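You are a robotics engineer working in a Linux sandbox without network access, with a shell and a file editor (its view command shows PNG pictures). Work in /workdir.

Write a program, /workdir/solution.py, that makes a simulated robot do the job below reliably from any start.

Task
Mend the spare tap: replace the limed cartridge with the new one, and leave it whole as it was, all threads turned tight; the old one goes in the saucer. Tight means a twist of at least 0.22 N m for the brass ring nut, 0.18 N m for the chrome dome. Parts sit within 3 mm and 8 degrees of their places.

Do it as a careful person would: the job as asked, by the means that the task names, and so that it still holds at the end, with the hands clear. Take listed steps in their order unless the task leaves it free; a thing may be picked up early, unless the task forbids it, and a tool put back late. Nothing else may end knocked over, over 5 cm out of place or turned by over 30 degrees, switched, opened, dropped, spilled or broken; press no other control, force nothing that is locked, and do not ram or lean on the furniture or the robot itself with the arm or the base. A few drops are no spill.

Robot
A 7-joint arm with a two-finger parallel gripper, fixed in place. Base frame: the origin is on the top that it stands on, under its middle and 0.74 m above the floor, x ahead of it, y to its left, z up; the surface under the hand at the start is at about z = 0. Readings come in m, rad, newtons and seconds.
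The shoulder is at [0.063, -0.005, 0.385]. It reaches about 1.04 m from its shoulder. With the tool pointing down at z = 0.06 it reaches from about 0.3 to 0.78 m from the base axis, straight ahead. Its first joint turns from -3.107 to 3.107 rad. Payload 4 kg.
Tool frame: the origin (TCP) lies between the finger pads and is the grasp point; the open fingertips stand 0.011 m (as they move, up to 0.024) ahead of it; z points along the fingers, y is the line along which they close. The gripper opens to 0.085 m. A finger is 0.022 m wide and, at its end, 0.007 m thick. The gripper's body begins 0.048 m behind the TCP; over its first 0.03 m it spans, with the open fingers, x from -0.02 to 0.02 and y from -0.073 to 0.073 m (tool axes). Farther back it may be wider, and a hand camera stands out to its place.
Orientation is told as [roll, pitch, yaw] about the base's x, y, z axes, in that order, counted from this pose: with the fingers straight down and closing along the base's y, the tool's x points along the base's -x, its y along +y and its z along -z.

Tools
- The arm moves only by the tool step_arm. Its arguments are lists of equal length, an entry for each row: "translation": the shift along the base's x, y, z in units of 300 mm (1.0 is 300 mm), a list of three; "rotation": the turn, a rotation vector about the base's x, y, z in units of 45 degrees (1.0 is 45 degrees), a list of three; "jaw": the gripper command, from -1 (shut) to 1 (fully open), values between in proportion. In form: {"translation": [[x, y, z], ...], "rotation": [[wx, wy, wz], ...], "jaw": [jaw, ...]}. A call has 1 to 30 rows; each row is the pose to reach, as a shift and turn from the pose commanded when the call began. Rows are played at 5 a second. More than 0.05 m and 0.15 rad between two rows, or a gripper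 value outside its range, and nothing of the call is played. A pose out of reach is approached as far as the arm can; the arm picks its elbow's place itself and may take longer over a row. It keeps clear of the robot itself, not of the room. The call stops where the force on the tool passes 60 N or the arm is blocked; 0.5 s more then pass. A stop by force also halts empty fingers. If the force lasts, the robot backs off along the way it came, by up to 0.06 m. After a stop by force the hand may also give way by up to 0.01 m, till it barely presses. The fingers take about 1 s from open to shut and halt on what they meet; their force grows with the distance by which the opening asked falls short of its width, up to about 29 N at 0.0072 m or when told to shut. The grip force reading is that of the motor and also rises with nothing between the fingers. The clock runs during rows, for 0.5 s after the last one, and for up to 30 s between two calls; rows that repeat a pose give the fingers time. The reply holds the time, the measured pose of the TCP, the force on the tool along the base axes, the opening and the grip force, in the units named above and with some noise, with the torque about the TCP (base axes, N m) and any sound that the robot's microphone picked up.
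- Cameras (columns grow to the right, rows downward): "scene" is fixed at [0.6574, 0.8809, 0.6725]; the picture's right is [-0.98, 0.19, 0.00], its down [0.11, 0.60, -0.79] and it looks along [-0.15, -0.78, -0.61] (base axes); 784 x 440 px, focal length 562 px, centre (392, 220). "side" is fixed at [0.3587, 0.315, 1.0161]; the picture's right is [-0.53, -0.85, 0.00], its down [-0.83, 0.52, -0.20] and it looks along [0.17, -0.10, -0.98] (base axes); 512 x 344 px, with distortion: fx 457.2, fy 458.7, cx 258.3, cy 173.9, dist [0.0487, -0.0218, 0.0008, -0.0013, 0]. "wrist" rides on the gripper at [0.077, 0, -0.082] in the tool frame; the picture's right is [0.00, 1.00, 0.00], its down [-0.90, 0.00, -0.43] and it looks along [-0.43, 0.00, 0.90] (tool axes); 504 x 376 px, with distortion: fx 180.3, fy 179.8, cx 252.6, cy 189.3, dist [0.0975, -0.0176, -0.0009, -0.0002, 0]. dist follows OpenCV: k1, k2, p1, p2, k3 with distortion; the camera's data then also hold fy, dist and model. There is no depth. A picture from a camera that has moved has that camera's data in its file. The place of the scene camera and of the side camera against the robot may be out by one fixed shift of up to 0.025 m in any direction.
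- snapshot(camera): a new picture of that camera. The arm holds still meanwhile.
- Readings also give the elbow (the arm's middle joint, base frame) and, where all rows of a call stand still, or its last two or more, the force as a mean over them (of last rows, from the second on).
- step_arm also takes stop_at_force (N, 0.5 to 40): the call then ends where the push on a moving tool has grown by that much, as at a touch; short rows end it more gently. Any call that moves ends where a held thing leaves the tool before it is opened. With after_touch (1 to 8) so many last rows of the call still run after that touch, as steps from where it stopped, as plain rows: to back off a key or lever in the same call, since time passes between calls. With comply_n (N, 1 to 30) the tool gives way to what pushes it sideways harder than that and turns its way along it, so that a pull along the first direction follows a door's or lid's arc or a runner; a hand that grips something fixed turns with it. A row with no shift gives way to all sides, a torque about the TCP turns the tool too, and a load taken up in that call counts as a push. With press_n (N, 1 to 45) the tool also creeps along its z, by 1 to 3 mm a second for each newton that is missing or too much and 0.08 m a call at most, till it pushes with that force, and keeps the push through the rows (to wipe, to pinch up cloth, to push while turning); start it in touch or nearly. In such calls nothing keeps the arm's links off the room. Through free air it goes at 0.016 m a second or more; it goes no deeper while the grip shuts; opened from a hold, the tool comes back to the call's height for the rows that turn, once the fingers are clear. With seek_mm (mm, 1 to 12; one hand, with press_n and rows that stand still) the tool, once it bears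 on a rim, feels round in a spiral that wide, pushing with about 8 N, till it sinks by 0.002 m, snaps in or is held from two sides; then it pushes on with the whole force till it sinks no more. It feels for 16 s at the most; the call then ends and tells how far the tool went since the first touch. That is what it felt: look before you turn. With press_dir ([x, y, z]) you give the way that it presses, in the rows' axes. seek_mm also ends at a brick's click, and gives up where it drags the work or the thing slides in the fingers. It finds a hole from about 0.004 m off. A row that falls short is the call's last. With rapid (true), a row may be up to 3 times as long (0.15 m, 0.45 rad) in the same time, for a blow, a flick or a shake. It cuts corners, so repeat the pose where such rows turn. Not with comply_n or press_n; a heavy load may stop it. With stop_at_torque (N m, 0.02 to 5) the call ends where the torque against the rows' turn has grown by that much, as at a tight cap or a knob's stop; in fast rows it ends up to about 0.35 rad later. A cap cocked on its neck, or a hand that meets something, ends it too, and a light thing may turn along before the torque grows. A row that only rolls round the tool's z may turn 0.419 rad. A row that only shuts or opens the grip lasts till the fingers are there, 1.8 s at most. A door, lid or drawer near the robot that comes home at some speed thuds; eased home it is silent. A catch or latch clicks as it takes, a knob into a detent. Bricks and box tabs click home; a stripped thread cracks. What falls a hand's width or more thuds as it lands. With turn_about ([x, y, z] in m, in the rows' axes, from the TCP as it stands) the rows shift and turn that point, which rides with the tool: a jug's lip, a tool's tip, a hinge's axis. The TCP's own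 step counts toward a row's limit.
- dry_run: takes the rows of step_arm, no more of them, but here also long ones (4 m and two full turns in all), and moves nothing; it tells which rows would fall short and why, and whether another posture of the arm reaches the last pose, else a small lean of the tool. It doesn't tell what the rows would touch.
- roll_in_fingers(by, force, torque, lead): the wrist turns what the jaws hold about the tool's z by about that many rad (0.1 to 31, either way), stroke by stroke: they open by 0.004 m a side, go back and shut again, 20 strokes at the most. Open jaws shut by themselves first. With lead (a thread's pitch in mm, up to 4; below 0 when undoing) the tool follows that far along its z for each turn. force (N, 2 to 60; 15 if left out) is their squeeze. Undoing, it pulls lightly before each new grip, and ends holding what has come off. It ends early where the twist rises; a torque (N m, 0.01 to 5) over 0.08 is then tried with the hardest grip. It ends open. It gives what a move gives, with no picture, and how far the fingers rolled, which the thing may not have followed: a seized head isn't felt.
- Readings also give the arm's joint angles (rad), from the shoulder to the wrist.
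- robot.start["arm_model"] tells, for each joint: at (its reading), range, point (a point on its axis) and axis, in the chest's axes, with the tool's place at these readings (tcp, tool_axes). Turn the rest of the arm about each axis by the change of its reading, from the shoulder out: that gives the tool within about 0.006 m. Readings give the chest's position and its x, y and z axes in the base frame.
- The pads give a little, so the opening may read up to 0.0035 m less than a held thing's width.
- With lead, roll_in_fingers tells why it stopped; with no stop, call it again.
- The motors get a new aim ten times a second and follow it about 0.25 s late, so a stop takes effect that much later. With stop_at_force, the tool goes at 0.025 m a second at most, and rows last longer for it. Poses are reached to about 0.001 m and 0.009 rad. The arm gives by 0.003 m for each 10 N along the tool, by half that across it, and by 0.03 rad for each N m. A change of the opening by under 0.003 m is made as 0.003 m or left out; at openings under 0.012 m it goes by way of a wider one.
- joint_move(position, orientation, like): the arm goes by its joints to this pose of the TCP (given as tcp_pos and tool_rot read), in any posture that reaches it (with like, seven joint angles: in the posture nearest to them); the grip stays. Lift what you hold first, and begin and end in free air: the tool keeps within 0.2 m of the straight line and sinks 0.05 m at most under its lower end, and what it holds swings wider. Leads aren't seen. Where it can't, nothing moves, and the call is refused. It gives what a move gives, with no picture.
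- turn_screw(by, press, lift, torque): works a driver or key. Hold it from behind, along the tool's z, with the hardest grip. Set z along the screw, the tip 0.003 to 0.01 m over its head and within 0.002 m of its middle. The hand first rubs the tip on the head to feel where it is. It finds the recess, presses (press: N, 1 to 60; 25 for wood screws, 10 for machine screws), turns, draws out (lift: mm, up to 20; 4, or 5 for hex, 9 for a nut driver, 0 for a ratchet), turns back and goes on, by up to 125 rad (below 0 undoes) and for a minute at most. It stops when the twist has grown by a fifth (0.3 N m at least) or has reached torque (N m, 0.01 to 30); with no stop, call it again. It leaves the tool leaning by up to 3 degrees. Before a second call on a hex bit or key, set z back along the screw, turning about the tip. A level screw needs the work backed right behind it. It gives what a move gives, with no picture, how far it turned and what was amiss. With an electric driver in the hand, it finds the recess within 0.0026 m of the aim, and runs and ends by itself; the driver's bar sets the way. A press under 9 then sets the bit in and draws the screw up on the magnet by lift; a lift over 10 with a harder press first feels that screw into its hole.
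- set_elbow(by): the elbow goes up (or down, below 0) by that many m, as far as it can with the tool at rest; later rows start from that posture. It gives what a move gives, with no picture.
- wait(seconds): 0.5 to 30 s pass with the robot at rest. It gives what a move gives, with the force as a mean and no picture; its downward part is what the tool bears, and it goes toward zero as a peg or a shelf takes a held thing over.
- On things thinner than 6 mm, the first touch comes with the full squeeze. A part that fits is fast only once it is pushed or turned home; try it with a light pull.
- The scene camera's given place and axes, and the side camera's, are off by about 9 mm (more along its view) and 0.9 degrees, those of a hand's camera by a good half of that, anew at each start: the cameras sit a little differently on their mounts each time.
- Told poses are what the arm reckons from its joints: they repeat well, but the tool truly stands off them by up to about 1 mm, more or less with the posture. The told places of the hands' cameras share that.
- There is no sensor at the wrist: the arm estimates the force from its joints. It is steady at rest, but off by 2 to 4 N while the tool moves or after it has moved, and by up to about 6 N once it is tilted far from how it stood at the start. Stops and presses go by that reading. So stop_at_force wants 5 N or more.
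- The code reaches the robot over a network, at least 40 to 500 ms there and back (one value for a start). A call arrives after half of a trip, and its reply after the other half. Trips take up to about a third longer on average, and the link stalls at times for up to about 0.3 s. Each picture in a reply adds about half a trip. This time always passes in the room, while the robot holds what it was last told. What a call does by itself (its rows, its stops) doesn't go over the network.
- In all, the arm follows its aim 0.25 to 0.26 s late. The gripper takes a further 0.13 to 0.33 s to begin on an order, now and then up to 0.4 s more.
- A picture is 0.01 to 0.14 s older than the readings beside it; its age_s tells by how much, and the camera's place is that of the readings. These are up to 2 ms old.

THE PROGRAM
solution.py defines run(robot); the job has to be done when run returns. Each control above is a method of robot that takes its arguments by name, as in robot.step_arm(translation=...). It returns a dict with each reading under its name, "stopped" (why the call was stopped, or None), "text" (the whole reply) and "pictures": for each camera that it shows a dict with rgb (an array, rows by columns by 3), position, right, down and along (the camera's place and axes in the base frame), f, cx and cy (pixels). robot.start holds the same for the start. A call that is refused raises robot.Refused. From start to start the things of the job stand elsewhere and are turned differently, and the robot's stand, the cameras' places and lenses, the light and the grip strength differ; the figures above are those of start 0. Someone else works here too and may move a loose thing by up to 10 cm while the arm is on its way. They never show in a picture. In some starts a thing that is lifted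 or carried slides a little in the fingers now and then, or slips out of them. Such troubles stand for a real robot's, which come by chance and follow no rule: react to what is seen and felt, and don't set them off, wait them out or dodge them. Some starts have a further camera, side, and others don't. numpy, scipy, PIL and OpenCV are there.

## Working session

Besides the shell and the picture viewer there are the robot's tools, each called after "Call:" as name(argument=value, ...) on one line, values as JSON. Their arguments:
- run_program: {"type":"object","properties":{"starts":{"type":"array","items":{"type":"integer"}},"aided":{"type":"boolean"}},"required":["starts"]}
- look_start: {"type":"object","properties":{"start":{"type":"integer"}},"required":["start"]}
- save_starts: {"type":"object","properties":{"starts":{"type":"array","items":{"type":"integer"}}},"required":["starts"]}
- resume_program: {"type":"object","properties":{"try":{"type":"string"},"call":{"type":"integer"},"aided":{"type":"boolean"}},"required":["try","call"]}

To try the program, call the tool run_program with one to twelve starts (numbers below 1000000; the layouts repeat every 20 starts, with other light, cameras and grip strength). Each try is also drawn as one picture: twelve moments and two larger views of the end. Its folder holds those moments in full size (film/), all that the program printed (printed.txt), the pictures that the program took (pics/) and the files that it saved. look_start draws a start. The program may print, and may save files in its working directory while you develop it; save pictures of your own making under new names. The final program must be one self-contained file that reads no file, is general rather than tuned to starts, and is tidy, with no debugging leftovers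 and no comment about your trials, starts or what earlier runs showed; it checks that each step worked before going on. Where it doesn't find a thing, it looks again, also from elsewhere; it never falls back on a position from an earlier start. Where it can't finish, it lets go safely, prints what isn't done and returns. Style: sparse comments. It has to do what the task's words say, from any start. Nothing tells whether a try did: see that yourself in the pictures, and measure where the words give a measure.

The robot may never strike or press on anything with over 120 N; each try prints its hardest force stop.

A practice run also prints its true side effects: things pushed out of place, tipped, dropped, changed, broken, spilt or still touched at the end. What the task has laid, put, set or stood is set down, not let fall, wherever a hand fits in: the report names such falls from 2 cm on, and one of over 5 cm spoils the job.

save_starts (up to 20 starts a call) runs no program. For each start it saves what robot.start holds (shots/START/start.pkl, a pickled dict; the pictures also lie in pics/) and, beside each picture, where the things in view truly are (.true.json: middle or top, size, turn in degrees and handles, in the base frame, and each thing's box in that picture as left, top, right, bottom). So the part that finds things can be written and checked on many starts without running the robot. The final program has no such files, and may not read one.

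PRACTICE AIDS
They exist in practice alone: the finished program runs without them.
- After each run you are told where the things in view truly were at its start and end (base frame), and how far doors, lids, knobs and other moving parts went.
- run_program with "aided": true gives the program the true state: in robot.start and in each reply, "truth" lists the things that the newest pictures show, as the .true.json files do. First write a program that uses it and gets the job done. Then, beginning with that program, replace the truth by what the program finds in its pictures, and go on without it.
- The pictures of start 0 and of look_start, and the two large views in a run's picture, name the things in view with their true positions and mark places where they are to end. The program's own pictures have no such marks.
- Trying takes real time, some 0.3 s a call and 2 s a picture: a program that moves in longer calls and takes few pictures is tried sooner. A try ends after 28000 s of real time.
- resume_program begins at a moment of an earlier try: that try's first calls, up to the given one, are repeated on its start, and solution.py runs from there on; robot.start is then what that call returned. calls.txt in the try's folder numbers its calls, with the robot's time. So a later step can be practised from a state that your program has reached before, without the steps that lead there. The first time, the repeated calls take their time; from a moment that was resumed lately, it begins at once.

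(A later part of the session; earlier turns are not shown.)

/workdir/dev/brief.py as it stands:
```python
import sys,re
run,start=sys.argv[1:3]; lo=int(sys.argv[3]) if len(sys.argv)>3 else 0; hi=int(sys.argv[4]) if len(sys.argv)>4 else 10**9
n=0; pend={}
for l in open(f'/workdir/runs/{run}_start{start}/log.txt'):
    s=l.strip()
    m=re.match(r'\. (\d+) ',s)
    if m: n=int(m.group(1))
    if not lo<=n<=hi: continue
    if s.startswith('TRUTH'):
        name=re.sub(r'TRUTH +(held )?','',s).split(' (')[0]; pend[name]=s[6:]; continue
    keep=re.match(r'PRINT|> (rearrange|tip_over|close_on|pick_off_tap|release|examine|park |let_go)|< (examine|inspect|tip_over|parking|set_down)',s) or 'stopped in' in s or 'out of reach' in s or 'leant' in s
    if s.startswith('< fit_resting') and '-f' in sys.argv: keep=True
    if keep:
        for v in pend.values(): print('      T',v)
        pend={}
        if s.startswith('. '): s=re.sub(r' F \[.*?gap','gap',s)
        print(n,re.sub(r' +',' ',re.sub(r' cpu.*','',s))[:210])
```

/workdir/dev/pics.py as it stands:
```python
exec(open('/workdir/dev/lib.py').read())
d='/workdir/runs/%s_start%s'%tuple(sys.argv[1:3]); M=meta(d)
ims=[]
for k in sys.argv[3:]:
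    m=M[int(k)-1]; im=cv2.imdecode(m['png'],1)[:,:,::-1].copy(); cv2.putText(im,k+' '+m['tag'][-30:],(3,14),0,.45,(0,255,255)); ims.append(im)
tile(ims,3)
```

Call:
run_program(starts=[45,21,3,59,12,18,36,7], aided=true)

```text
start 45: the program ran to its end; ended at 2548 s after 910 calls; force stops 0; side effects: tp lever was dropped, not set down; picture: runs/030_start45/film.png
truly, at the start (base frame, m): spare tap body middle [0.05, 0.497, 0.067], turned -113.0 degrees; new cartridge middle [0.131, 0.251, 0.033], turned -73.0 degrees; chrome dome middle [0.032, 0.454, 0.137], turned -113.0 degrees; chrome lever middle [0.046, 0.488, 0.173], turned -113.0 degrees; scrap top [0.139, 0.793, 0.005], turned -55.0 degrees
truly, at the end (base frame, m): spare tap body middle [0.05, 0.497, 0.067], turned -113.0 degrees; new cartridge middle [0.131, 0.251, 0.033], turned -73.0 degrees; chrome dome middle [0.032, 0.454, 0.137], turned -113.0 degrees; chrome lever middle [0.277, 0.599, 0.012], turned -23.0 degrees; limed cartridge middle [0.031, 0.453, 0.139], turned -113.0 degrees; scrap top [0.14, 0.794, 0.005], turned -55.0 degrees; spare tap leaflet middle [0.334, 0.27, 0.133], turned -93.0 degrees; saucer middle [0.14, 0.794, 0.011], turned -55.0 degrees
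lever [-0.074, 0.653, 0.016] 0 -> True 0 83 s
fetch: the move was stopped (blocked)
lever [-0.098, 0.704, 0.016] 90 -> True 0 320 s
lever [0.099, 0.77, 0.024] 9 -> True 0 186 s
fetch: the move was stopped (out of reach)
fetch: the move was stopped (out of reach)
fetch: the move was stopped (out of reach)
fetch: the move was stopped (left the tool)
fetch: the move was stopped (out of reach)
fetch: the move was stopped (out of reach)
fetch: the move was stopped (out of reach)
fetch: the move was stopped (out of reach)
lever [-0.024, 0.628, 0.012] 176 -> False 176 1660 s
t 2547.8 calls 896 pics 131

start 21: the program ran to its end; ended at 2268 s after 672 calls; force stops 0; side effects: tp lever was dropped, not set down; picture: runs/030_start21/film.png
truly, at the start (base frame, m): spare tap body middle [0.468, -0.118, 0.067], turned 149.0 degrees; new cartridge middle [0.21, -0.195, 0.033], turned 170.0 degrees; chrome dome middle [0.428, -0.094, 0.137], turned 149.0 degrees; chrome lever middle [0.459, -0.113, 0.173], turned 149.0 degrees; scrap top [0.738, -0.199, 0.005], turned 170.0 degrees; spare tap leaflet middle [0.262, -0.4, 0.133], turned -175.0 degrees
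truly, at the end (base frame, m): spare tap body middle [0.468, -0.118, 0.067], turned 149.0 degrees; new cartridge middle [0.517, 0.061, 0.033], turned -176.0 degrees; brass ring nut middle [0.428, -0.094, 0.134], turned 149.0 degrees; chrome dome middle [0.428, -0.094, 0.137], turned 149.0 degrees; chrome lever middle [0.46, -0.009, 0.016], turned -22.0 degrees; limed cartridge middle [0.427, -0.093, 0.139], turned 149.0 degrees; scrap top [0.738, -0.199, 0.005], turned 170.0 degrees; saucer middle [0.738, -0.199, 0.011], turned 170.0 degrees
lever [0.468, 0.049, 0.016] 0 -> True 0 410 s
lever [0.439, 0.117, 0.016] 0 -> True 0 151 s
fetch: the move was stopped (left the tool)
lever [0.768, 0.079, 0.016] 90 -> True 0 455 s
fetch: the fingers met something over the lever
fetch: the fingers met something over the lever
fetch: the fingers met something over the lever
fetch: the fingers met something over the lever
fetch: the fingers met something over the lever
fetch: the fingers met something over the lever
fetch: the fingers met something over the lever
fetch: the fingers met something over the lever
lever [0.476, -0.019, 0.036] 90 -> False 90 821 s
t 2267.5 calls 672 pics 134

start 3: the program ran to its end; ended at 2679 s after 901 calls; force stops 0; side effects: tp lever was dropped, not set down; picture: runs/030_start3/film.png
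truly, at the start (base frame, m): spare tap body middle [0.554, 0.108, 0.067], turned -104.0 degrees; new cartridge middle [0.358, -0.034, 0.033], turned -140.0 degrees; chrome dome middle [0.543, 0.063, 0.137], turned -104.0 degrees; chrome lever middle [0.551, 0.098, 0.173], turned -104.0 degrees; scrap top [0.737, 0.27, 0.005], turned -133.0 degrees; spare tap leaflet middle [0.561, -0.225, 0.133], turned -136.0 degrees
truly, at the end (base frame, m): spare tap body middle [0.554, 0.108, 0.067], turned -104.0 degrees; new cartridge middle [0.358, -0.034, 0.033], turned -140.0 degrees; chrome dome middle [0.543, 0.063, 0.137], turned -104.0 degrees; chrome lever middle [0.545, 0.314, 0.016], turned 130.0 degrees; limed cartridge middle [0.542, 0.062, 0.139], turned -104.0 degrees; scrap top [0.737, 0.253, 0.005], turned -106.0 degrees; saucer middle [0.737, 0.253, 0.011], turned -106.0 degrees
toss: the move was stopped (left the tool)
lever [0.765, 0.255, 0.021] 0 -> True 0 192 s
toss: the move was stopped (left the tool)
lever [0.813, 0.11, 0.012] 176 -> True 0 409 s
fetch: the move was stopped (out of reach)
lever [0.556, 0.301, 0.012] 176 -> True 0 377 s
toss: the move was stopped (out of reach)
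fetch: the move was stopped (out of reach)
fetch: the fingers did not find the lever
fetch: the fingers met something over the lever
lever [0.836, 0.214, 0.016] 0 -> True 0 708 s
t 2678.5 calls 901 pics 140

start 59: the program ran to its end; ended at 1513 s after 521 calls; force stops 0; side effects: none; picture: runs/030_start59/film.png
truly, at the start (base frame, m): spare tap body middle [0.388, 0.257, 0.067], turned 21.0 degrees; new cartridge middle [0.645, 0.297, 0.033], turned 7.0 degrees; chrome dome middle [0.431, 0.274, 0.137], turned 21.0 degrees; chrome lever middle [0.397, 0.261, 0.173], turned 21.0 degrees; scrap top [0.105, 0.341, 0.005], turned 27.0 degrees; spare tap leaflet middle [0.47, 0.53, 0.133], turned 0.0 degrees; saucer middle [0.105, 0.341, 0.011], turned 27.0 degrees
truly, at the end (base frame, m): spare tap body middle [0.388, 0.257, 0.067], turned 21.0 degrees; new cartridge middle [0.645, 0.297, 0.033], turned 7.0 degrees; brass ring nut middle [0.431, 0.274, 0.134], turned 21.0 degrees; chrome dome middle [0.431, 0.274, 0.137], turned 21.0 degrees; chrome lever middle [0.515, 0.153, 0.016], turned -130.0 degrees; limed cartridge middle [0.432, 0.275, 0.139], turned 21.0 degrees; scrap top [0.105, 0.341, 0.005], turned 27.0 degrees
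toss: the move was stopped (out of reach)
fetch: the fingers met something over the lever
fetch: the fingers did not find the lever
fetch: the fingers met something over the lever
fetch: the fingers did not find the lever
fetch: the fingers did not find the lever
fetch: the fingers did not find the lever
fetch: the fingers did not find the lever
fetch: the fingers did not find the lever
lever [0.729, 0.271, 0.016] 0 -> False 0 1285 s
t 1512.7 calls 521 pics 96

start 12: the program ran to its end; ended at 1911 s after 671 calls; force stops 0; side effects: tp lever was dropped, not set down; picture: runs/030_start12/film.png
truly, at the start (base frame, m): spare tap body middle [0.622, 0.269, 0.067], turned 158.0 degrees; new cartridge middle [0.455, 0.068, 0.033], turned -134.0 degrees; chrome dome middle [0.579, 0.287, 0.137], turned 158.0 degrees; chrome lever middle [0.612, 0.273, 0.173], turned 158.0 degrees; scrap top [0.776, 0.401, 0.005], turned -140.0 degrees; spare tap leaflet middle [0.752, -0.035, 0.133], turned -133.0 degrees
truly, at the end (base frame, m): spare tap body middle [0.622, 0.269, 0.067], turned 158.0 degrees; new cartridge middle [0.455, 0.068, 0.033], turned -134.0 degrees; chrome dome middle [0.579, 0.287, 0.137], turned 158.0 degrees; chrome lever middle [0.455, 0.498, 0.016], turned -37.0 degrees; limed cartridge middle [0.577, 0.287, 0.139], turned 158.0 degrees; scrap top [0.789, 0.39, 0.005], turned -154.0 degrees; saucer middle [0.789, 0.39, 0.011], turned -154.0 degrees
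fetch: the fingers met something over the lever
lever [0.565, 0.337, 0.064] 0 -> True 0 270 s
toss: the move was stopped (out of reach)
toss: the move was stopped (left the tool)
lever [0.772, 0.459, 0.018] 2 -> True 0 162 s
lever [0.726, 0.448, 0.012] 176 -> True 0 366 s
fetch: the move was stopped (left the tool)
lever [0.68, 0.349, 0.012] 176 -> True 0 649 s
t 1910.5 calls 671 pics 110

start 18: the program ran to its end; ended at 1559 s after 530 calls; force stops 0; side effects: tp lever was dropped, not set down; picture: runs/030_start18/film.png
truly, at the start (base frame, m): spare tap body middle [0.479, 0.161, 0.067], turned -143.0 degrees; new cartridge middle [0.376, -0.02, 0.033], turned -127.0 degrees; chrome dome middle [0.441, 0.134, 0.137], turned -143.0 degrees; chrome lever middle [0.471, 0.155, 0.173], turned -143.0 degrees; scrap top [0.722, 0.337, 0.005], turned -161.0 degrees
truly, at the end (base frame, m): spare tap body middle [0.479, 0.161, 0.067], turned -143.0 degrees; new cartridge middle [0.36, 0.273, 0.033], turned -108.0 degrees; chrome dome middle [0.441, 0.134, 0.137], turned -143.0 degrees; chrome lever middle [0.428, 0.399, 0.016], turned 37.0 degrees; scrap top [0.722, 0.337, 0.005], turned -161.0 degrees; saucer middle [0.722, 0.337, 0.011], turned -161.0 degrees
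lever [0.541, 0.023, 0.012] 176 -> True 0 501 s
lever [0.469, 0.337, 0.016] 0 -> True 0 129 s
lever [0.64, 0.09, 0.016] 0 -> True 0 130 s
lever [0.437, 0.354, 0.012] 176 -> True 0 410 s
t 1558.8 calls 530 pics 95

start 36: the program ran to its end; ended at 1872 s after 678 calls; force stops 0; side effects: tp lever was dropped, not set down; picture: runs/030_start36/film.png
truly, at the start (base frame, m): spare tap body middle [0.552, 0.129, 0.067], turned -91.0 degrees; new cartridge middle [0.409, -0.007, 0.033], turned -119.0 degrees; chrome dome middle [0.552, 0.082, 0.137], turned -91.0 degrees; chrome lever middle [0.552, 0.119, 0.173], turned -91.0 degrees; scrap top [0.743, 0.342, 0.005], turned -134.0 degrees; spare tap leaflet middle [0.672, -0.111, 0.133], turned -134.0 degrees
truly, at the end (base frame, m): spare tap body middle [0.552, 0.129, 0.067], turned -91.0 degrees; new cartridge middle [0.409, -0.007, 0.033], turned -119.0 degrees; chrome dome middle [0.552, 0.082, 0.137], turned -91.0 degrees; chrome lever middle [0.311, 0.179, 0.016], turned -1.0 degrees; limed cartridge middle [0.551, 0.081, 0.139], turned -91.0 degrees; scrap top [0.746, 0.342, 0.005], turned -135.0 degrees; spare tap leaflet middle [0.672, -0.111, 0.133], turned -134.0 degrees; saucer middle [0.746, 0.342, 0.011], turned -135.0 degrees
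lever [0.407, 0.346, 0.016] 0 -> True 0 82 s
toss: the move was stopped (left the tool)
fetch: the move was stopped (left the tool)
lever [0.673, 0.415, 0.016] 90 -> True 0 506 s
lever [0.481, 0.277, 0.016] 90 -> True 0 243 s
toss: the move was stopped (out of reach)
lever [0.676, 0.135, 0.012] 176 -> True 0 433 s
t 1872.3 calls 678 pics 113

start 7: the program ran to its end; ended at 1316 s after 475 calls; force stops 0; side effects: tp lever was dropped, not set down; picture: runs/030_start7/film.png
truly, at the start (base frame, m): spare tap body middle [0.494, 0.279, 0.067], turned -122.0 degrees; new cartridge middle [0.389, 0.064, 0.033], turned -137.0 degrees; chrome dome middle [0.47, 0.239, 0.137], turned -122.0 degrees; chrome lever middle [0.489, 0.27, 0.173], turned -122.0 degrees; scrap top [0.774, 0.367, 0.005], turned -159.0 degrees
truly, at the end (base frame, m): spare tap body middle [0.494, 0.279, 0.067], turned -122.0 degrees; new cartridge middle [0.389, 0.064, 0.033], turned -137.0 degrees; brass ring nut middle [0.47, 0.239, 0.134], turned -122.0 degrees; chrome dome middle [0.47, 0.239, 0.137], turned -122.0 degrees; chrome lever middle [0.352, 0.346, 0.016], turned -130.0 degrees; limed cartridge middle [0.469, 0.238, 0.139], turned -122.0 degrees; scrap top [0.774, 0.367, 0.005], turned -159.0 degrees; spare tap leaflet middle [0.569, -0.067, 0.133], turned -129.0 degrees
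lever [0.293, 0.283, 0.012] 176 -> True 0 453 s
lever [0.652, 0.451, 0.016] 0 -> True 0 175 s
toss: the move was stopped (out of reach)
lever [0.502, 0.422, 0.016] 0 -> True 0 171 s
lever [0.607, 0.393, 0.016] 0 -> True 0 168 s
t 1315.5 calls 475 pics 82
```

```bash
cd /workdir; sed -i 's/PRINT|> (rearrange|tip_over|close_on|pick_off_tap|release|examine|park |let_go)|< (examine|inspect|tip_over|parking|set_down)/PRINT|> (tip_over|close_on|pick_off_tap|park )|< (examine|inspect|parking)|< set_down False/; s/or .stopped in. in s or/or ("stopped in" in s and "force on the tool changed" not in s) or/; s/\[:210\]/[:260]/' dev/brief.py; sed -i "s/r' F \\\\\[.\*?gap','gap',s)/r' F \\\\[.*?gap','gap',s).replace('out of reach, approached as far as the arm can','OOR')/" dev/brief.py; python3 dev/brief.py 030 45 330 560 | head -50; grep "blocked" runs/030_start45/log.txt | cut -c1-330
```

```text
      T  chrome lever ([-0.024, 0.628, 0.012], -104.0, 176)
363 < examine lever
363 > close_on ( lever G(-0.0238 0.6286 0.0260 h1.32 l0.00 o0.029 b0.00) 0.2350)
      T held chrome lever ([-0.023, 0.628, 0.221], -105.0, 176)
371 > park ( 0.0000 (G(0.0163 -0.0069 0.0284 h-0.40 l-0.45 o0.062 b0.00)))
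371 < parking ([0.3117 0.584 0. ] 3.1682)
      T  chrome lever ([0.272, 0.584, 0.012], 1.0, 176)
388 < examine lever
388 > close_on ( lever G(0.2921 0.5904 0.0284 h-3.52 l-0.45 o0.062 b0.00) 0.2350)
      T held chrome lever ([0.272, 0.584, 0.219], 1.0, 176)
395 > park ( 1.5708)
395 < parking ([0.2217 0.644 0. ] 1.3292)
      T held chrome lever ([0.274, 0.6, 0.216], -39.0, 175)
396 . 396 step_arm t 1069.4 [0.293, 0.5917, 0.2333]gap 0.042 q7 0.796 el 0.05 OOR: row 6 (row 6: joint 4, 6 at its end (1 is at the shoulder); short by 0.002 m and 0.087 rad) // hardest press of base, trunk or arm so far: 40 N // stops
396 PRINT fetch: the move was stopped (out of reach)
      T held chrome lever ([0.262, 0.548, 0.322], -85.0, 151)
400 > park ()
400 < parking ([0.3117 0.584 0. ] 3.1682)
      T held chrome lever ([0.278, 0.569, 0.012], 24.0, 176)
419 < examine lever
419 > close_on ( lever G(0.2931 0.5843 0.0284 h-3.13 l-0.45 o0.062 b0.00) 0.2350)
      T held chrome lever ([0.277, 0.57, 0.219], 24.0, 176)
427 > park ( 1.5708)
427 < parking ([0.2217 0.644 0. ] 1.3292)
      T held chrome lever ([0.274, 0.591, 0.217], -42.0, 176)
428 . 428 step_arm t 1167.8 [0.2938, 0.5821, 0.2327]gap 0.042 q7 0.77 el 0.05 OOR: row 10 (row 10: joint 4, 6 at its end (1 is at the shoulder); short by 0.002 m and 0.07 rad) // hardest press of base, trunk or arm so far: 40 N // stop
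428 PRINT fetch: the move was stopped (out of reach)
      T held chrome lever ([0.265, 0.547, 0.322], -85.0, 150)
432 > park ()
432 < parking ([0.3117 0.584 0. ] 3.1682)
      T held chrome lever ([0.279, 0.57, 0.012], 25.0, 176)
451 < examine lever
451 > close_on ( lever G(0.3063 0.5847 0.0282 h0.03 l0.30 o0.062 b0.00) 0.2350)
      T held chrome lever ([0.278, 0.569, 0.219], 25.0, 176)
461 > park ( 0.0000 (G(-0.0123 -0.0127 0.0284 h-2.34 l-0.45 o0.062 b0.00)))
461 < parking ([-0.0883 0.604 0. ] 0.2163)
      T held chrome lever ([-0.118, 0.585, 0.012], 35.0, 176)
479 < examine lever
479 > close_on ( lever G(-0.0975 0.5898 0.0284 h-2.11 l-0.45 o0.062 b0.00) 0.2350)
      T held chrome lever ([-0.118, 0.584, 0.219], 35.0, 176)
487 > park ( 1.5708)
487 < parking ([0.2217 0.644 0. ] 1.3292)
      T held chrome lever ([-0.1, 0.612, 0.218], -62.0, 176)
488 . 488 step_arm t 1350.4 [-0.097, 0.5896, 0.2347]gap 0.042 q7 0.625 el 0.05 OOR: row 14 (row 14: joint 6 at its end (1 is at the shoulder); short by 0.001 m and 0.122 rad) // hardest press of base, trunk or arm so far: 40 N // stops
488 PRINT fetch: the move was stopped (out of reach)
      T held chrome lever ([-0.091, 0.565, 0.322], -66.0, 151)
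491 > park ()
491 < parking ([0.3117 0.584 0. ] 3.1682)
      T held chrome lever ([0.279, 0.599, 0.012], -23.0, 176)
512 < examine lever
   . 99 step_arm  t 184.8 [0.0313, 0.454, 0.4307] F [-0.5, 0.8, 0.8] Tz -0.18 gap 0.0852 q7 -1.489 el -0.03 stops so far: 1 // stopped in row 13: the arm was blocked (arm near the robot's body); the commanded pose is now the measured one
    . 193 step_arm  t 469.8 [0.2708, 0.5778, 0.0445] F [-0.1, 2.6, -1.0] Tz 0.01 gap 0.0328 q7 0.379 el -0.23 the forearm leant on something, up to 46 N // hardest press of base, trunk or arm so far: 40 N // stops so far: 2 // stopped in row 11: the arm was blocked (forearm on something outside); the commande
 PRINT fetch: the move was stopped (blocked)
  . 197 step_arm  t 473.6 [0.2706, 0.5787, 0.0827] F [0.1, 1.1, -1.5] Tz -0.08 gap 0.0328 q7 0.333 el -0.24 the forearm leant on something, up to 39 N // hardest press of base, trunk or arm so far: 40 N // stops so far: 3 // stopped in row 3: the arm was blocked; the commanded pose is now the measured one
   . 559 step_arm  t 1549.8 [0.0313, 0.4546, 0.4301] F [0.7, 2.1, 0.6] Tz 0.14 gap 0.03 q7 -1.225 el -0.03 hardest press of base, trunk or arm so far: 40 N // stops so far: 4 // stopped in row 10: the arm was blocked (arm near the robot's body); the commanded pose is now the measured one
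```

```bash
cd /workdir; python3 dev/brief.py 030 59 110 420 -f | grep -v "t90)\|t0))$xx" | head -50; python3 dev/brief.py 030 21 440 560 -f | head -30
```

```text
      T  chrome lever ([0.729, 0.271, 0.016], -157.0, 0)
146 < examine lever
146 < inspect False
146 > close_on ( lever G(0.6939 0.2562 0.0260 h2.47 l0.00 o0.062 b0.00) 0.2350)
      T  chrome lever ([0.728, 0.27, 0.01], -158.0, 19)
151 PRINT fetch: the fingers met something over the lever
      T  chrome lever ([0.725, 0.267, 0.016], -157.0, 0)
167 < examine new cartridge
188 < examine lever
188 < inspect False
188 > close_on ( lever G(0.6062 0.2394 0.0282 h0.15 l0.30 o0.029 b0.00) 0.2350)
195 PRINT fetch: the fingers did not find the lever
211 < examine lever
211 < inspect False
211 > close_on ( lever G(0.6862 0.2556 0.0282 h5.60 l0.30 o0.062 b0.00) 0.2350)
      T  chrome lever ([0.726, 0.267, 0.01], -160.0, 19)
216 PRINT fetch: the fingers met something over the lever
      T  chrome lever ([0.72, 0.263, 0.016], -158.0, 0)
232 < examine new cartridge
253 < examine lever
253 < inspect False
253 > close_on ( lever G(0.6264 0.2221 0.0282 h0.44 l0.55 o0.029 b0.00) 0.2350)
258 PRINT fetch: the fingers did not find the lever
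274 < examine lever
274 < inspect False
274 > close_on ( lever G(0.6850 0.2495 0.0260 h3.11 l0.00 o0.062 b0.00) 0.2350)
      T held chrome lever ([0.72, 0.263, 0.224], -158.0, 0)
283 > park ( 0.0000 ())
283 < parking ([0.4911 0.1242 0. ] 0.2824)
      T held chrome lever ([0.462, 0.1, 0.016], 40.0, 0)
303 < examine lever
307 < inspect False
307 > close_on ( lever G(0.4901 0.1229 0.0260 h0.37 l0.00 o0.062 b0.00) 0.2350)
      T held chrome lever ([0.463, 0.1, 0.225], 40.0, 0)
314 > park ( 0.0000 ())
314 < parking ([0.4911 0.1242 0. ] 0.2824)
      T held chrome lever ([0.462, 0.104, 0.016], 35.0, 0)
332 < examine lever
336 < inspect False
336 > close_on ( lever G(0.4909 0.1238 0.0260 h3.81 l0.00 o0.062 b0.00) 0.2350)
      T held chrome lever ([0.461, 0.104, 0.225], 34.0, 0)
346 > park ( 0.0000 ())
346 < parking ([0.4811 0.0942 0. ] 0.2216)
      T held chrome lever ([0.518, 0.1, 0.016], -172.0, 0)
365 < examine lever
370 < inspect False
370 > close_on ( lever G(0.4809 0.0944 0.0260 h-0.15 l0.00 o0.062 b0.00) 0.2350)
      T held chrome lever ([0.517, 0.1, 0.226], -172.0, 0)
380 > park ( 0.0000 ())
380 < parking ([0.4911 0.1242 0. ] 0.2824)
450 < fit_resting (1.2090 P(0.6507 -0.0505 0.0000 y160.2 t0))
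450 < fit_resting (0.4306 P(0.5993 0.0128 0.0170 y-109.4 t90))
450 < examine lever
455 < inspect True
457 < inspect True
457 > close_on ( lever G(0.6511 -0.0503 0.0240 h2.59 l0.00 o0.067 b0.00) 0.0380)
      T  chrome lever ([0.476, -0.019, 0.036], -18.0, 90)
491 < fit_resting (0.2173 P(0.2741 -0.2428 0.0205 y-178.5 t90))
491 < fit_resting (0.1511 P(0.2357 -0.1896 0.0170 y-93.8 t90))
503 < fit_resting (0.6738 P(0.5128 -0.0136 0.0205 y161.2 t90))
503 < fit_resting (0.5137 P(0.4394 -0.0060 0.0719 y-20.3 t176))
503 < fit_resting (0.4695 P(0.5160 -0.0080 0.0170 y-114.6 t90))
503 < fit_resting (0.4538 P(0.5039 -0.0741 0.0645 y139.4 t90))
503 < examine lever
503 > close_on ( lever G(0.5124 -0.0267 0.0284 h-0.33 l-0.45 o0.045 b0.00) 0.2350)
508 PRINT fetch: the fingers met something over the lever
      T  chrome lever ([0.46, -0.009, 0.016], -22.0, 90)
524 < fit_resting (0.9899 P(0.4998 -0.0082 0.0205 y157.8 t90))
524 < fit_resting (0.4961 P(0.4026 0.0043 0.0719 y-30.4 t176))
524 < fit_resting (0.4555 P(0.5095 -0.0364 0.0170 y163.8 t90))
524 < fit_resting (0.3904 P(0.4569 0.0010 0.0645 y-123.9 t90))
524 < examine lever
524 > close_on ( lever G(0.4951 -0.0198 0.0260 h-0.39 l0.00 o0.045 b0.00) 0.2350)
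529 PRINT fetch: the fingers met something over the lever
545 < fit_resting (1.0203 P(0.4994 -0.0081 0.0205 y158.0 t90))
545 < fit_resting (0.4869 P(0.3968 0.0073 0.0719 y-30.0 t176))
545 < fit_resting (0.4630 P(0.5056 -0.0346 0.0170 y164.6 t90))
545 < fit_resting (0.4036 P(0.4798 -0.0068 0.0645 y104.7 t90))
545 < examine lever
545 > close_on ( lever G(0.4609 -0.0152 0.0284 h5.90 l-0.45 o0.022 b0.00) 0.2350)
```

```bash
cd /workdir; awk '/ \. 284 /{f=1} f{print; n++} n>46{exit}' runs/030_start59/log.txt | grep -v step_arm | cut -c1-150;  awk '/ \. 156 /{f=1} f{print; n++} n>56{exit}' runs/030_start59/log.txt | grep -v step_arm | cut -c1-150; awk '/ \. 524 /{f=1} f{print; n++} n>6{exit}' runs/030_start21/log.txt | grep pic; grep -n "pic " runs/030_start21/log.txt | awk -F'pic ' '{print $2}' | tail -1; awk '/ \. 519 /{f=1} f{print; n++} n>20{exit}' runs/030_start21/log.txt | grep pic
```

```text
      TRUTH held chrome lever ([0.462, 0.1, 0.224], 40.0, 0)
      > see_foot ()
      < see_foot 0.2085 cpu 0.0
      TRUTH held chrome lever ([0.462, 0.1, 0.085], 40.0, 0)
     < bring 0.0262 cpu 0.0
     TRUTH held chrome lever ([0.462, 0.1, 0.016], 40.0, 0)
     > see_foot ()
     < see_foot 0.0004 cpu 0.0
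     > release ()
    < set_down True cpu 0.0
  > search ( lever)
   > examine ( [0.5265 0.1199 0.    ])
    pic 62
    pic 63
    pic 64
    < fit_resting (0.6701 P(0.4901 0.1229 0.0000 y21.3 t0)) cpu 11.9
    < fit_resting (0.4224 P(0.4868 0.1214 0.0000 y-0.3 t0)) cpu 3.2
   < examine lever cpu 15.2
  > inspect ( lever)
   pic 65
   fit (0.7775 P(0.4895 0.1230 0.0000 y13.8 t0))
   < find_mark (0.8008 [0.4897 0.1232 0.025 ] 3.8539) cpu 0.0
  < inspect False cpu 0.2
  > rearrange ( lever)
   > close_on ( lever G(0.4901 0.1229 0.0260 h0.37 l0.00 o0.062 b0.00) 0.2350)
  . 157 joint_move  t 327.0 [0.5816, 0.2108, 0.3297] F [0.5, -0.2, 1.2] Tz -0.03 gap 0.0615 q7 0.04 el 0.01 
 > fetch ( lever)
  > search ( lever)
   > examine ( [0.6594 0.2658 0.    ])
    pic 35
    pic 36
    pic 37
    < fit_resting (0.6265 P(0.6898 0.2528 0.0000 y125.6 t0)) cpu 12.7
    < fit_resting (1.2780 P(0.6429 0.2963 0.0000 y7.5 t0)) cpu 3.2
   < examine new cartridge cpu 15.9
   . 171 joint_move  t 379.3 [0.4311, 0.2742, 0.4296] F [1.1, -1.7, 0.5] Tz 0.02 gap 0.0615 q7 0.002 el -0.01 
   pic 38
   pic 39
   . 176 joint_move  t 391.1 [0.4307, 0.2746, 0.4301] F [1.0, 0.7, 1.4] Tz 0.09 gap 0.0615 q7 0.002 el -0.01 
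   pic 40
   > examine ( [0.6751 0.238  0.    ])
    pic 41
    pic 42
    pic 43
    < fit_resting (0.6378 P(0.6895 0.2524 0.0000 y-171.2 t0)) cpu 12.5
    < fit_resting (0.4587 P(0.6228 0.3004 0.0170 y-44.6 t90)) cpu 3.4
   < examine lever cpu 16.0
  > inspect ( lever)
  < inspect False cpu 0.0
  > rearrange ( lever)
   > close_on ( lever G(0.6062 0.2394 0.0282 h0.15 l0.30 o0.029 b0.00) 0.2350)
 PRINT fetch: the fingers did not find the lever
  pic 44
 > let_go ()
    pic 109
134
    pic 108
    pic 109
  pic 110
```

```bash
cd /workdir; python3 dev/pics.py 030 59 62 63 64 41 42 43; cp /tmp/a.png /tmp/a1.png; python3 dev/pics.py 030 21 108 109 110; python3 -c "
import cv2,numpy as np
cv2.imwrite('/tmp/a.png',np.vstack([cv2.imread('/tmp/a1.png'),cv2.imread('/tmp/a.png')]))"
```

```text
(no output)
```

View /tmp/a.png

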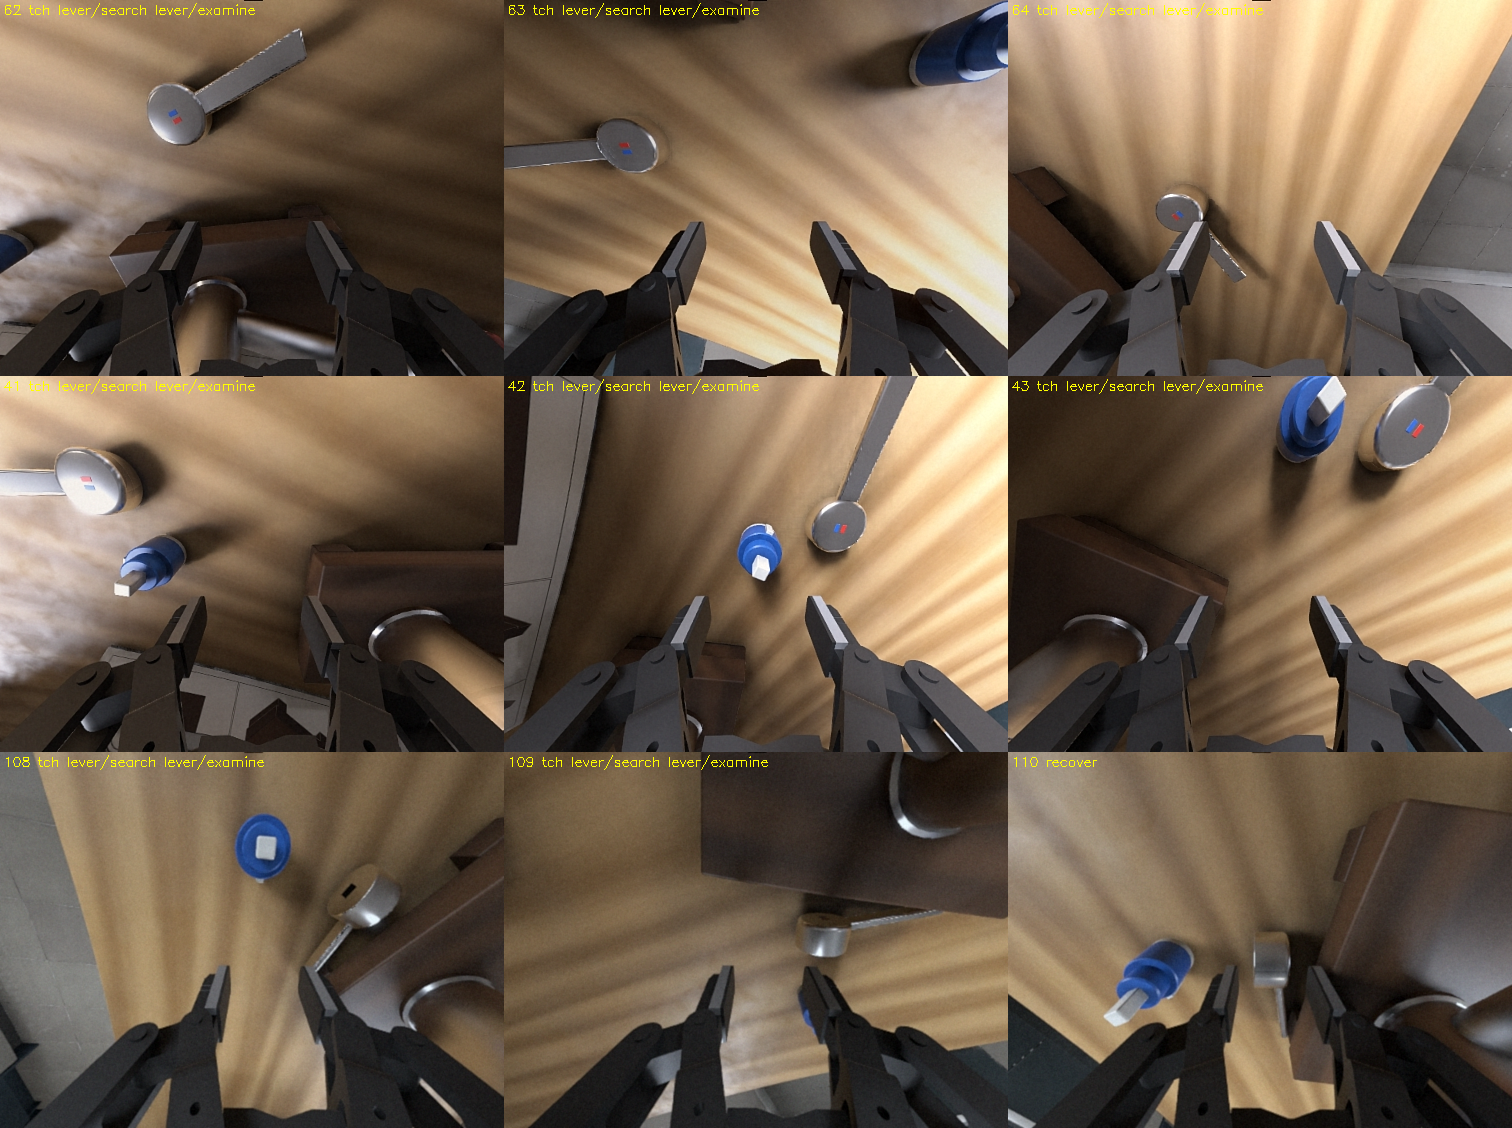

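```bash
cd /workdir; python3 dev/brief.py 030 45 150 200 | cut -c1-200; awk '/ \. 184 /{f=1} f{print; n++} n>22{exit}' runs/030_start45/log.txt | grep "step_arm\|set_elbow" | cut -c1-140; grep -h "leant on" runs/030*/log.txt | wc -l; grep -h "out of reach" runs/030_start{3,12,18,36,7,21}/log.txt | grep step_arm | sed 's/ F \[.*gap/ gap/; s/out of reach, approached as far as the arm can//' | cut -c1-190;  for s in 3; do python3 dev/brief.py 030 $s 470 640 | grep -B4 "OOR" | cut -c1-150; done
```

```text
158 < examine lever
158 > close_on ( lever G(-0.0748 0.6735 0.0282 h2.16 l0.30 o0.045 b0.00) 0.2350)
      T held chrome lever ([-0.099, 0.704, 0.222], -57.0, 90)
165 > park ( 0.0000 (G(0.0000 0.0000 0.0470 h-6.28 l0.00 o0.045 b0.00) G(0.0000 -0.0402 0.0395 h-6.28 l0.00 o0.045 b0.87)))
165 < parking ([0.2117 0.594 0. ] 1.3255)
      T held chrome lever ([0.216, 0.631, 0.016], -104.0, 90)
183 < examine lever
183 > close_on ( lever G(0.2116 0.5942 0.0470 h1.34 l0.00 o0.045 b0.00) 0.2350)
188 > tip_over ( G(0.2506 0.5849 0.0395 h1.34 l0.00 o0.045 b0.87))
      T  chrome lever ([0.247, 0.623, 0.016], -92.0, 0)
193 . 193 step_arm t 469.8 [0.2708, 0.5778, 0.0445]gap 0.0328 q7 0.379 el -0.23 the forearm leant on something, up to 46 N // hardest press of base, trunk or arm so far: 40 N // stops so far: 2 // sto
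193 PRINT fetch: the move was stopped (blocked)
196 . 196 step_arm t 472.5 [0.2708, 0.5775, 0.0474]gap 0.0328 q7 0.374 el -0.23 the forearm leant on something, up to 4 N // hardest press of base, trunk or arm so far: 40 N // stops so far: 2
197 . 197 step_arm t 473.6 [0.2706, 0.5787, 0.0827]gap 0.0328 q7 0.333 el -0.24 the forearm leant on something, up to 39 N // hardest press of base, trunk or arm so far: 40 N // stops so far: 3 // sto
3
    . 417 step_arm  t 1199.5 [0.4205, 0.2397, 0.2354] gap 0.0672 q7 1.562 el -0.34 : row 6 (row 6: joint 4 at its end (1 is at the shoulder); short by 0.001 m and 0.105 rad)
      . 541 step_arm  t 1593.8 [0.5741, 0.292, 0.2345] gap 0.0415 q7 0.25 el 0.02 : row 11 (row 11: joint 6 at its end (1 is at the shoulder); short by 0.002 m and 0.122 rad)
 . 641 step_arm  t 1892.5 [0.6468, 0.22, 0.2345] gap 0.042 q7 0.298 el 0.01 : row 10 (row 10: joint 4, 6 at its end (1 is at the shoulder); short by 0.013 m and 0.087 rad)
      . 714 step_arm  t 2070.8 [0.3939, 0.1567, 0.2625] gap 0.0161 q7 -0.267 el 0.00 : row 6 (row 6: joint 4 at its end (1 is at the shoulder); short by 0.014 m and 0.122 rad)
     . 722 step_arm  t 2082.5 [0.3935, 0.1565, 0.2623] gap 0.0161 q7 -0.33 el 0.00 : row 6 (row 6: joint 4 at its end (1 is at the shoulder); short by 0.014 m and 0.122 rad)
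     . 730 step_arm  t 2094.3 [0.3937, 0.1568, 0.2617] gap 0.0161 q7 -0.267 el -0.00 : row 6 (row 6: joint 4 at its end (1 is at the shoulder); short by 0.014 m and 0.122 rad)
     . 738 step_arm  t 2106.0 [0.3937, 0.1564, 0.2623] gap 0.0161 q7 -0.337 el 0.00 : row 6 (row 6: joint 4 at its end (1 is at the shoulder); short by 0.014 m and 0.122 rad)
 . 177 step_arm  t 481.1 [0.6315, 0.368, 0.234] gap 0.0421 q7 -0.155 el -0.01 : row 4 (row 4: joint 4 at its end (1 is at the shoulder); short by 0.009 m and 0.052 rad)
 . 494 step_arm  t 1380.2 [0.6324, 0.2545, 0.2333] gap 0.042 q7 0.271 el 0.01 : row 8 (row 8: joint 4, 6 at its end (1 is at the shoulder); short by 0.026 m and 0.052 rad)
 . 318 step_arm  t 871.5 [0.5829, 0.358, 0.2339] gap 0.0419 q7 -0.442 el -0.03 : row 10 (row 10: joint 4, 6 at its end (1 is at the shoulder); short by 0.024 m and 0.122 rad)
    . 278 step_arm  t 833.1 [0.1492, -0.0904, 0.2826] gap 0.0849 q7 -1.766 el 0.12 : row 13 (row 13: the arm would meet the robot's body; short by 0.019 m and 0.105 rad)
      T held chrome lever ([0.555, 0.301, 0.219], -40.0, 176)
540 > park ( 1.5708)
540 < parking ([0.5833 0.3427 0. ] 0.1824)
      T held chrome lever ([0.574, 0.313, 0.216], -111.0, 178)
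541 . 541 step_arm t 1593.8 [0.5741, 0.292, 0.2345]gap 0.0415 q7 0.25 el 0.02 OOR: row 11 (row 11: joint 6 at its end (1 is at the shoulder); short by
```

```bash
cd /workdir; ls; wc -l dev/src/*.py; cat dev/build.sh; cat dev/hooks.py; cat dev/debug.py
```

```text
__pycache__
dev
pics
runs
shots
solution.py
start0
   98 dev/src/a_geo.py
  113 dev/src/b_shape.py
   58 dev/src/c_view.py
  106 dev/src/d_find.py
  119 dev/src/e_fit.py
  200 dev/src/f_arm.py
   93 dev/src/g_bench.py
  249 dev/src/h_eyes.py
  253 dev/src/i_hand.py
  182 dev/src/j_job.py
 1471 total
#!/bin/sh
cd /workdir
if [ "$1" = clean ]; then cat dev/src/*.py > solution.py; else cat dev/src/*.py dev/debug.py dev/hooks.py > solution.py; fi
python3 -m py_compile solution.py && wc -l solution.py
before(Hand, 'let_go', extra_look('recover'))
# --- drop drill
DRILL = ['lever'] * 4
def drill(job):
    arm, hand = job.arm, job.hand
    rng = np.random.default_rng(int(abs(arm.robot.start['tcp_pos'][1]) * 1e4) + 1)
    job.attempt('survey', job.survey)
    need = [p for p in job.parts if p.name in DRILL]
    last = max([job.parts.index(p) for p in need if p.in_tap] + [-1])
    for p in job.parts[:min(last + 1, 3)]:
        if not job.attempt('off', job.take_off, p): return
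    for name in DRILL:
        part = [p for p in job.parts if p.name == name][0]
        def toss():
            job.take(part)
            for _ in range(200):
                p = job.bench.tap.p + np.r_[rng.uniform(-.2, .2, 2), 0]
                if job.bench.bare_at(p) > .15 and Grip(flat(p, .2), azimuth(p), .9).spare_reach() > 0 and norm(p - job.bench.tap.p) > .03: break
            lean = rng.uniform(-.6, 1.1); h = azimuth(p) + rng.uniform(-1, 1) * .7
            arm.travel(flat(p, .235), h, lean)
            if job.bench.room(p, part) > .1: arm.go(flat(p, rng.uniform(.12, .235)))
            hand.part = None; arm.set_fingers(.085); arm.robot.wait(seconds=1); arm.withdraw()
        if not job.attempt('toss', toss): return
        extra_look('tossed')(None)
        t = TRUTH.get(TN[name]); t0 = arm.robot.t
        ok = job.attempt('fetch', hand.fetch, part); t2 = TRUTH.get(TN[name])
        builtins.print(name, t['centre'], t.get('tilt'), '->', ok, t2.get('tilt'), '%.0f s' % (arm.robot.t - t0))
        if not ok: return
Job.run = drill

# ---------------- debug wrapper (not part of the final program) ----------------
import pickle, traceback, time, builtins
np.set_printoptions(precision=4, suppress=True, linewidth=250)
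LOG = open('log.txt', 'w'); META = []; TRUTH = {}; DEPTH = [0]; JOB = [None]; NPIC = [0]; STACK = []
TN = {'lever': 'chrome lever', 'dome': 'chrome dome', 'nut': 'brass ring nut', 'old cartridge': 'limed cartridge', 'new cartridge': 'new cartridge'}
def log(*a): builtins.print(' ' * len(STACK), *a, file=LOG, flush=True)
def print(*a): builtins.print(*a); log('PRINT', *a)
def fmt(x):
    if isinstance(x, Pose): return 'P(%.4f %.4f %.4f y%.1f t%.0f)' % (*x.p, np.degrees(x.yaw), np.degrees(x.tilt))
    if isinstance(x, Part): return x.name
    if isinstance(x, Grip): return 'G(%.4f %.4f %.4f h%.2f l%.2f o%.3f b%.2f)' % (*x.p, *x[1:])
    if isinstance(x, (float, np.floating)): return '%.4f' % x
    if isinstance(x, (tuple, list)): return '(' + ' '.join(fmt(y) for y in x[:6]) + ')'
    if isinstance(x, np.ndarray): return str(x) if x.size < 12 else 'arr'
    if isinstance(x, (View, Shape, Job, Eyes, Arm, Bench, Hand)): return ''
    return str(x)[:40]
class Proxy:
    def __init__(s, robot): s.r = robot; s.start = robot.start; s.Refused = robot.Refused; s.last = {}; s.note(robot.start); s.t = 0; s.n = 0
    def note(s, o):
        for t in o.get('truth') or []:
            TRUTH[t['name']] = t
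            v = (t.get('centre', t.get('top')), t.get('yaw'), t.get('tilt')); l = s.last.get(t['name'])
            held = JOB[0] and JOB[0].hand.part and TN[JOB[0].hand.part.name] == t['name']
            if not l or norm(np.subtract(v[0], l[0])) > .0019 or abs(wrap(np.radians((v[1] or 0) - (l[1] or 0)))) > .03 or abs((v[2] or 0) - (l[2] or 0)) > 1:
                log('TRUTH', 'held' if held else '', t['name'], v); s.last[t['name']] = v
    def __getattr__(s, name):
        def call(**kw):
            o = getattr(s.r, name)(**kw); s.n += 1
            s.note(o)
            if name == 'snapshot':
                j = JOB[0]; a = j.arm; NPIC[0] += 1; pic = o['pictures'][kw['camera']]
                META.append(dict(n=NPIC[0], stack=list(STACK), pic={k: v for k, v in pic.items() if k != 'rgb'}, png=cv2.imencode('.png', pic['rgb'])[1], p=a.tool.p, R=a.tool.axes, gap=a.gap, mount=a.mount, shift=np.median(a.camera_shifts, 0) if a.camera_shifts else np.zeros(3),
                                 held=j.hand.part and j.hand.part.name, hold=j.hand.hold and (j.hand.hold.p.copy(), j.hand.hold.axes), truth=dict(TRUTH), seen=[t['name'] for t in o.get('truth') or []]))
                log('pic', NPIC[0])
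            else:
                skip = ('time', 'tcp_pos', 'tool_rot', 'contact_force', 'torque:', 'finger_gap', 'gripper_force', 'joint', 'elbow', 'chest', 'mean force')
                ex = ' // '.join(l for l in o['text'].split('\n') if not l.startswith(skip)); s.t = o['time']
                log('.', s.n, name, {k: v for k, v in kw.items() if k not in ('translation', 'rotation', 'jaw', 'position', 'orientation', 'like')} or '', 't', o['time'], o['tcp_pos'], 'F', o['contact_force'], 'Tz', o['torque'][2], 'gap', o['finger_gap'], 'q7', o['joint angles'][6], 'el %.2f' % (np.subtract(o['elbow'], SHOULDER) @ way(azimuth(np.array(o['tcp_pos'])) + PI / 2)), ex[:200])
            return o
        return call
def trace(owner, name):
    f = owner[name] if isinstance(owner, dict) else getattr(owner, name)
    def g(*a, **k):
        label = name + ' ' + ' '.join(x.name for x in a if isinstance(x, Part))
        if not isinstance(owner, dict): log('>', name, fmt(a))
        STACK.append(label.strip()); t0 = time.process_time()
        try: r = f(*a, **k)
        finally: STACK.pop()
        if r is not None: log('<', name, fmt(r), 'cpu %.1f' % (time.process_time() - t0))
        return r
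    if isinstance(owner, dict): owner[name] = g
    else: setattr(owner, name, g)
for n in ('find_mark', 'calibrate', 'find_key', 'fit_resting'):
    if n in globals(): trace(globals(), n)
for n, f in list(vars(Eyes).items()):
    if callable(f) and not isinstance(f, staticmethod) and n not in ('__init__', 'look_round', 'sweep', 'look_down_on', 'look_out_at', 'look_from', 'board_guesses', 'saucer_guesses', 'odd_spots'): trace(Eyes, n)
for n, f in list(vars(Job).items()):
    if callable(f) and not isinstance(f, staticmethod) and n not in ('__init__', 'run', 'attempt'): trace(Job, n)
for n, f in list(vars(Hand).items()):
    if callable(f) and n not in ('__init__', 'holding', 'check', 'underside', 'merit', 'upright_grip'): trace(Hand, n)
_fit = fit
def fit(*a):
    r = _fit(*a)
    if not STACK[-1].startswith('fit_resting'): log('fit', fmt(r))
    return r
trace(Bench, 'parking')
HOOKS = []
def after(owner, name, hook):
    f = getattr(owner, name)
    def g(self, *a, **k):
        r = f(self, *a, **k); hook(self, *a); return r
    setattr(owner, name, g)
def before(owner, name, hook):
    f = getattr(owner, name)
    def g(self, *a, **k):
        hook(self, *a); return f(self, *a, **k)
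    setattr(owner, name, g)
def extra_look(tag):
    def hook(self, *a):
        STACK.append(tag); JOB[0].arm.look(); STACK.pop()
    return hook
def run(robot):
    proxy = Proxy(robot); job = JOB[0] = Job(proxy)
    try: job.run()
    except Exception: log(traceback.format_exc()); builtins.print(traceback.format_exc()[-200:])
    finally:
        builtins.print('t', proxy.t, 'calls', proxy.n, 'pics', NPIC[0])
        b = job.eyes.bench
        pickle.dump(dict(meta=META, tap=b and (b.tap.p, b.tap.yaw), saucer=b and b.saucer.p, bare=b and b.bare, middle=b and b.middle), open('meta.pkl', 'wb'))
```

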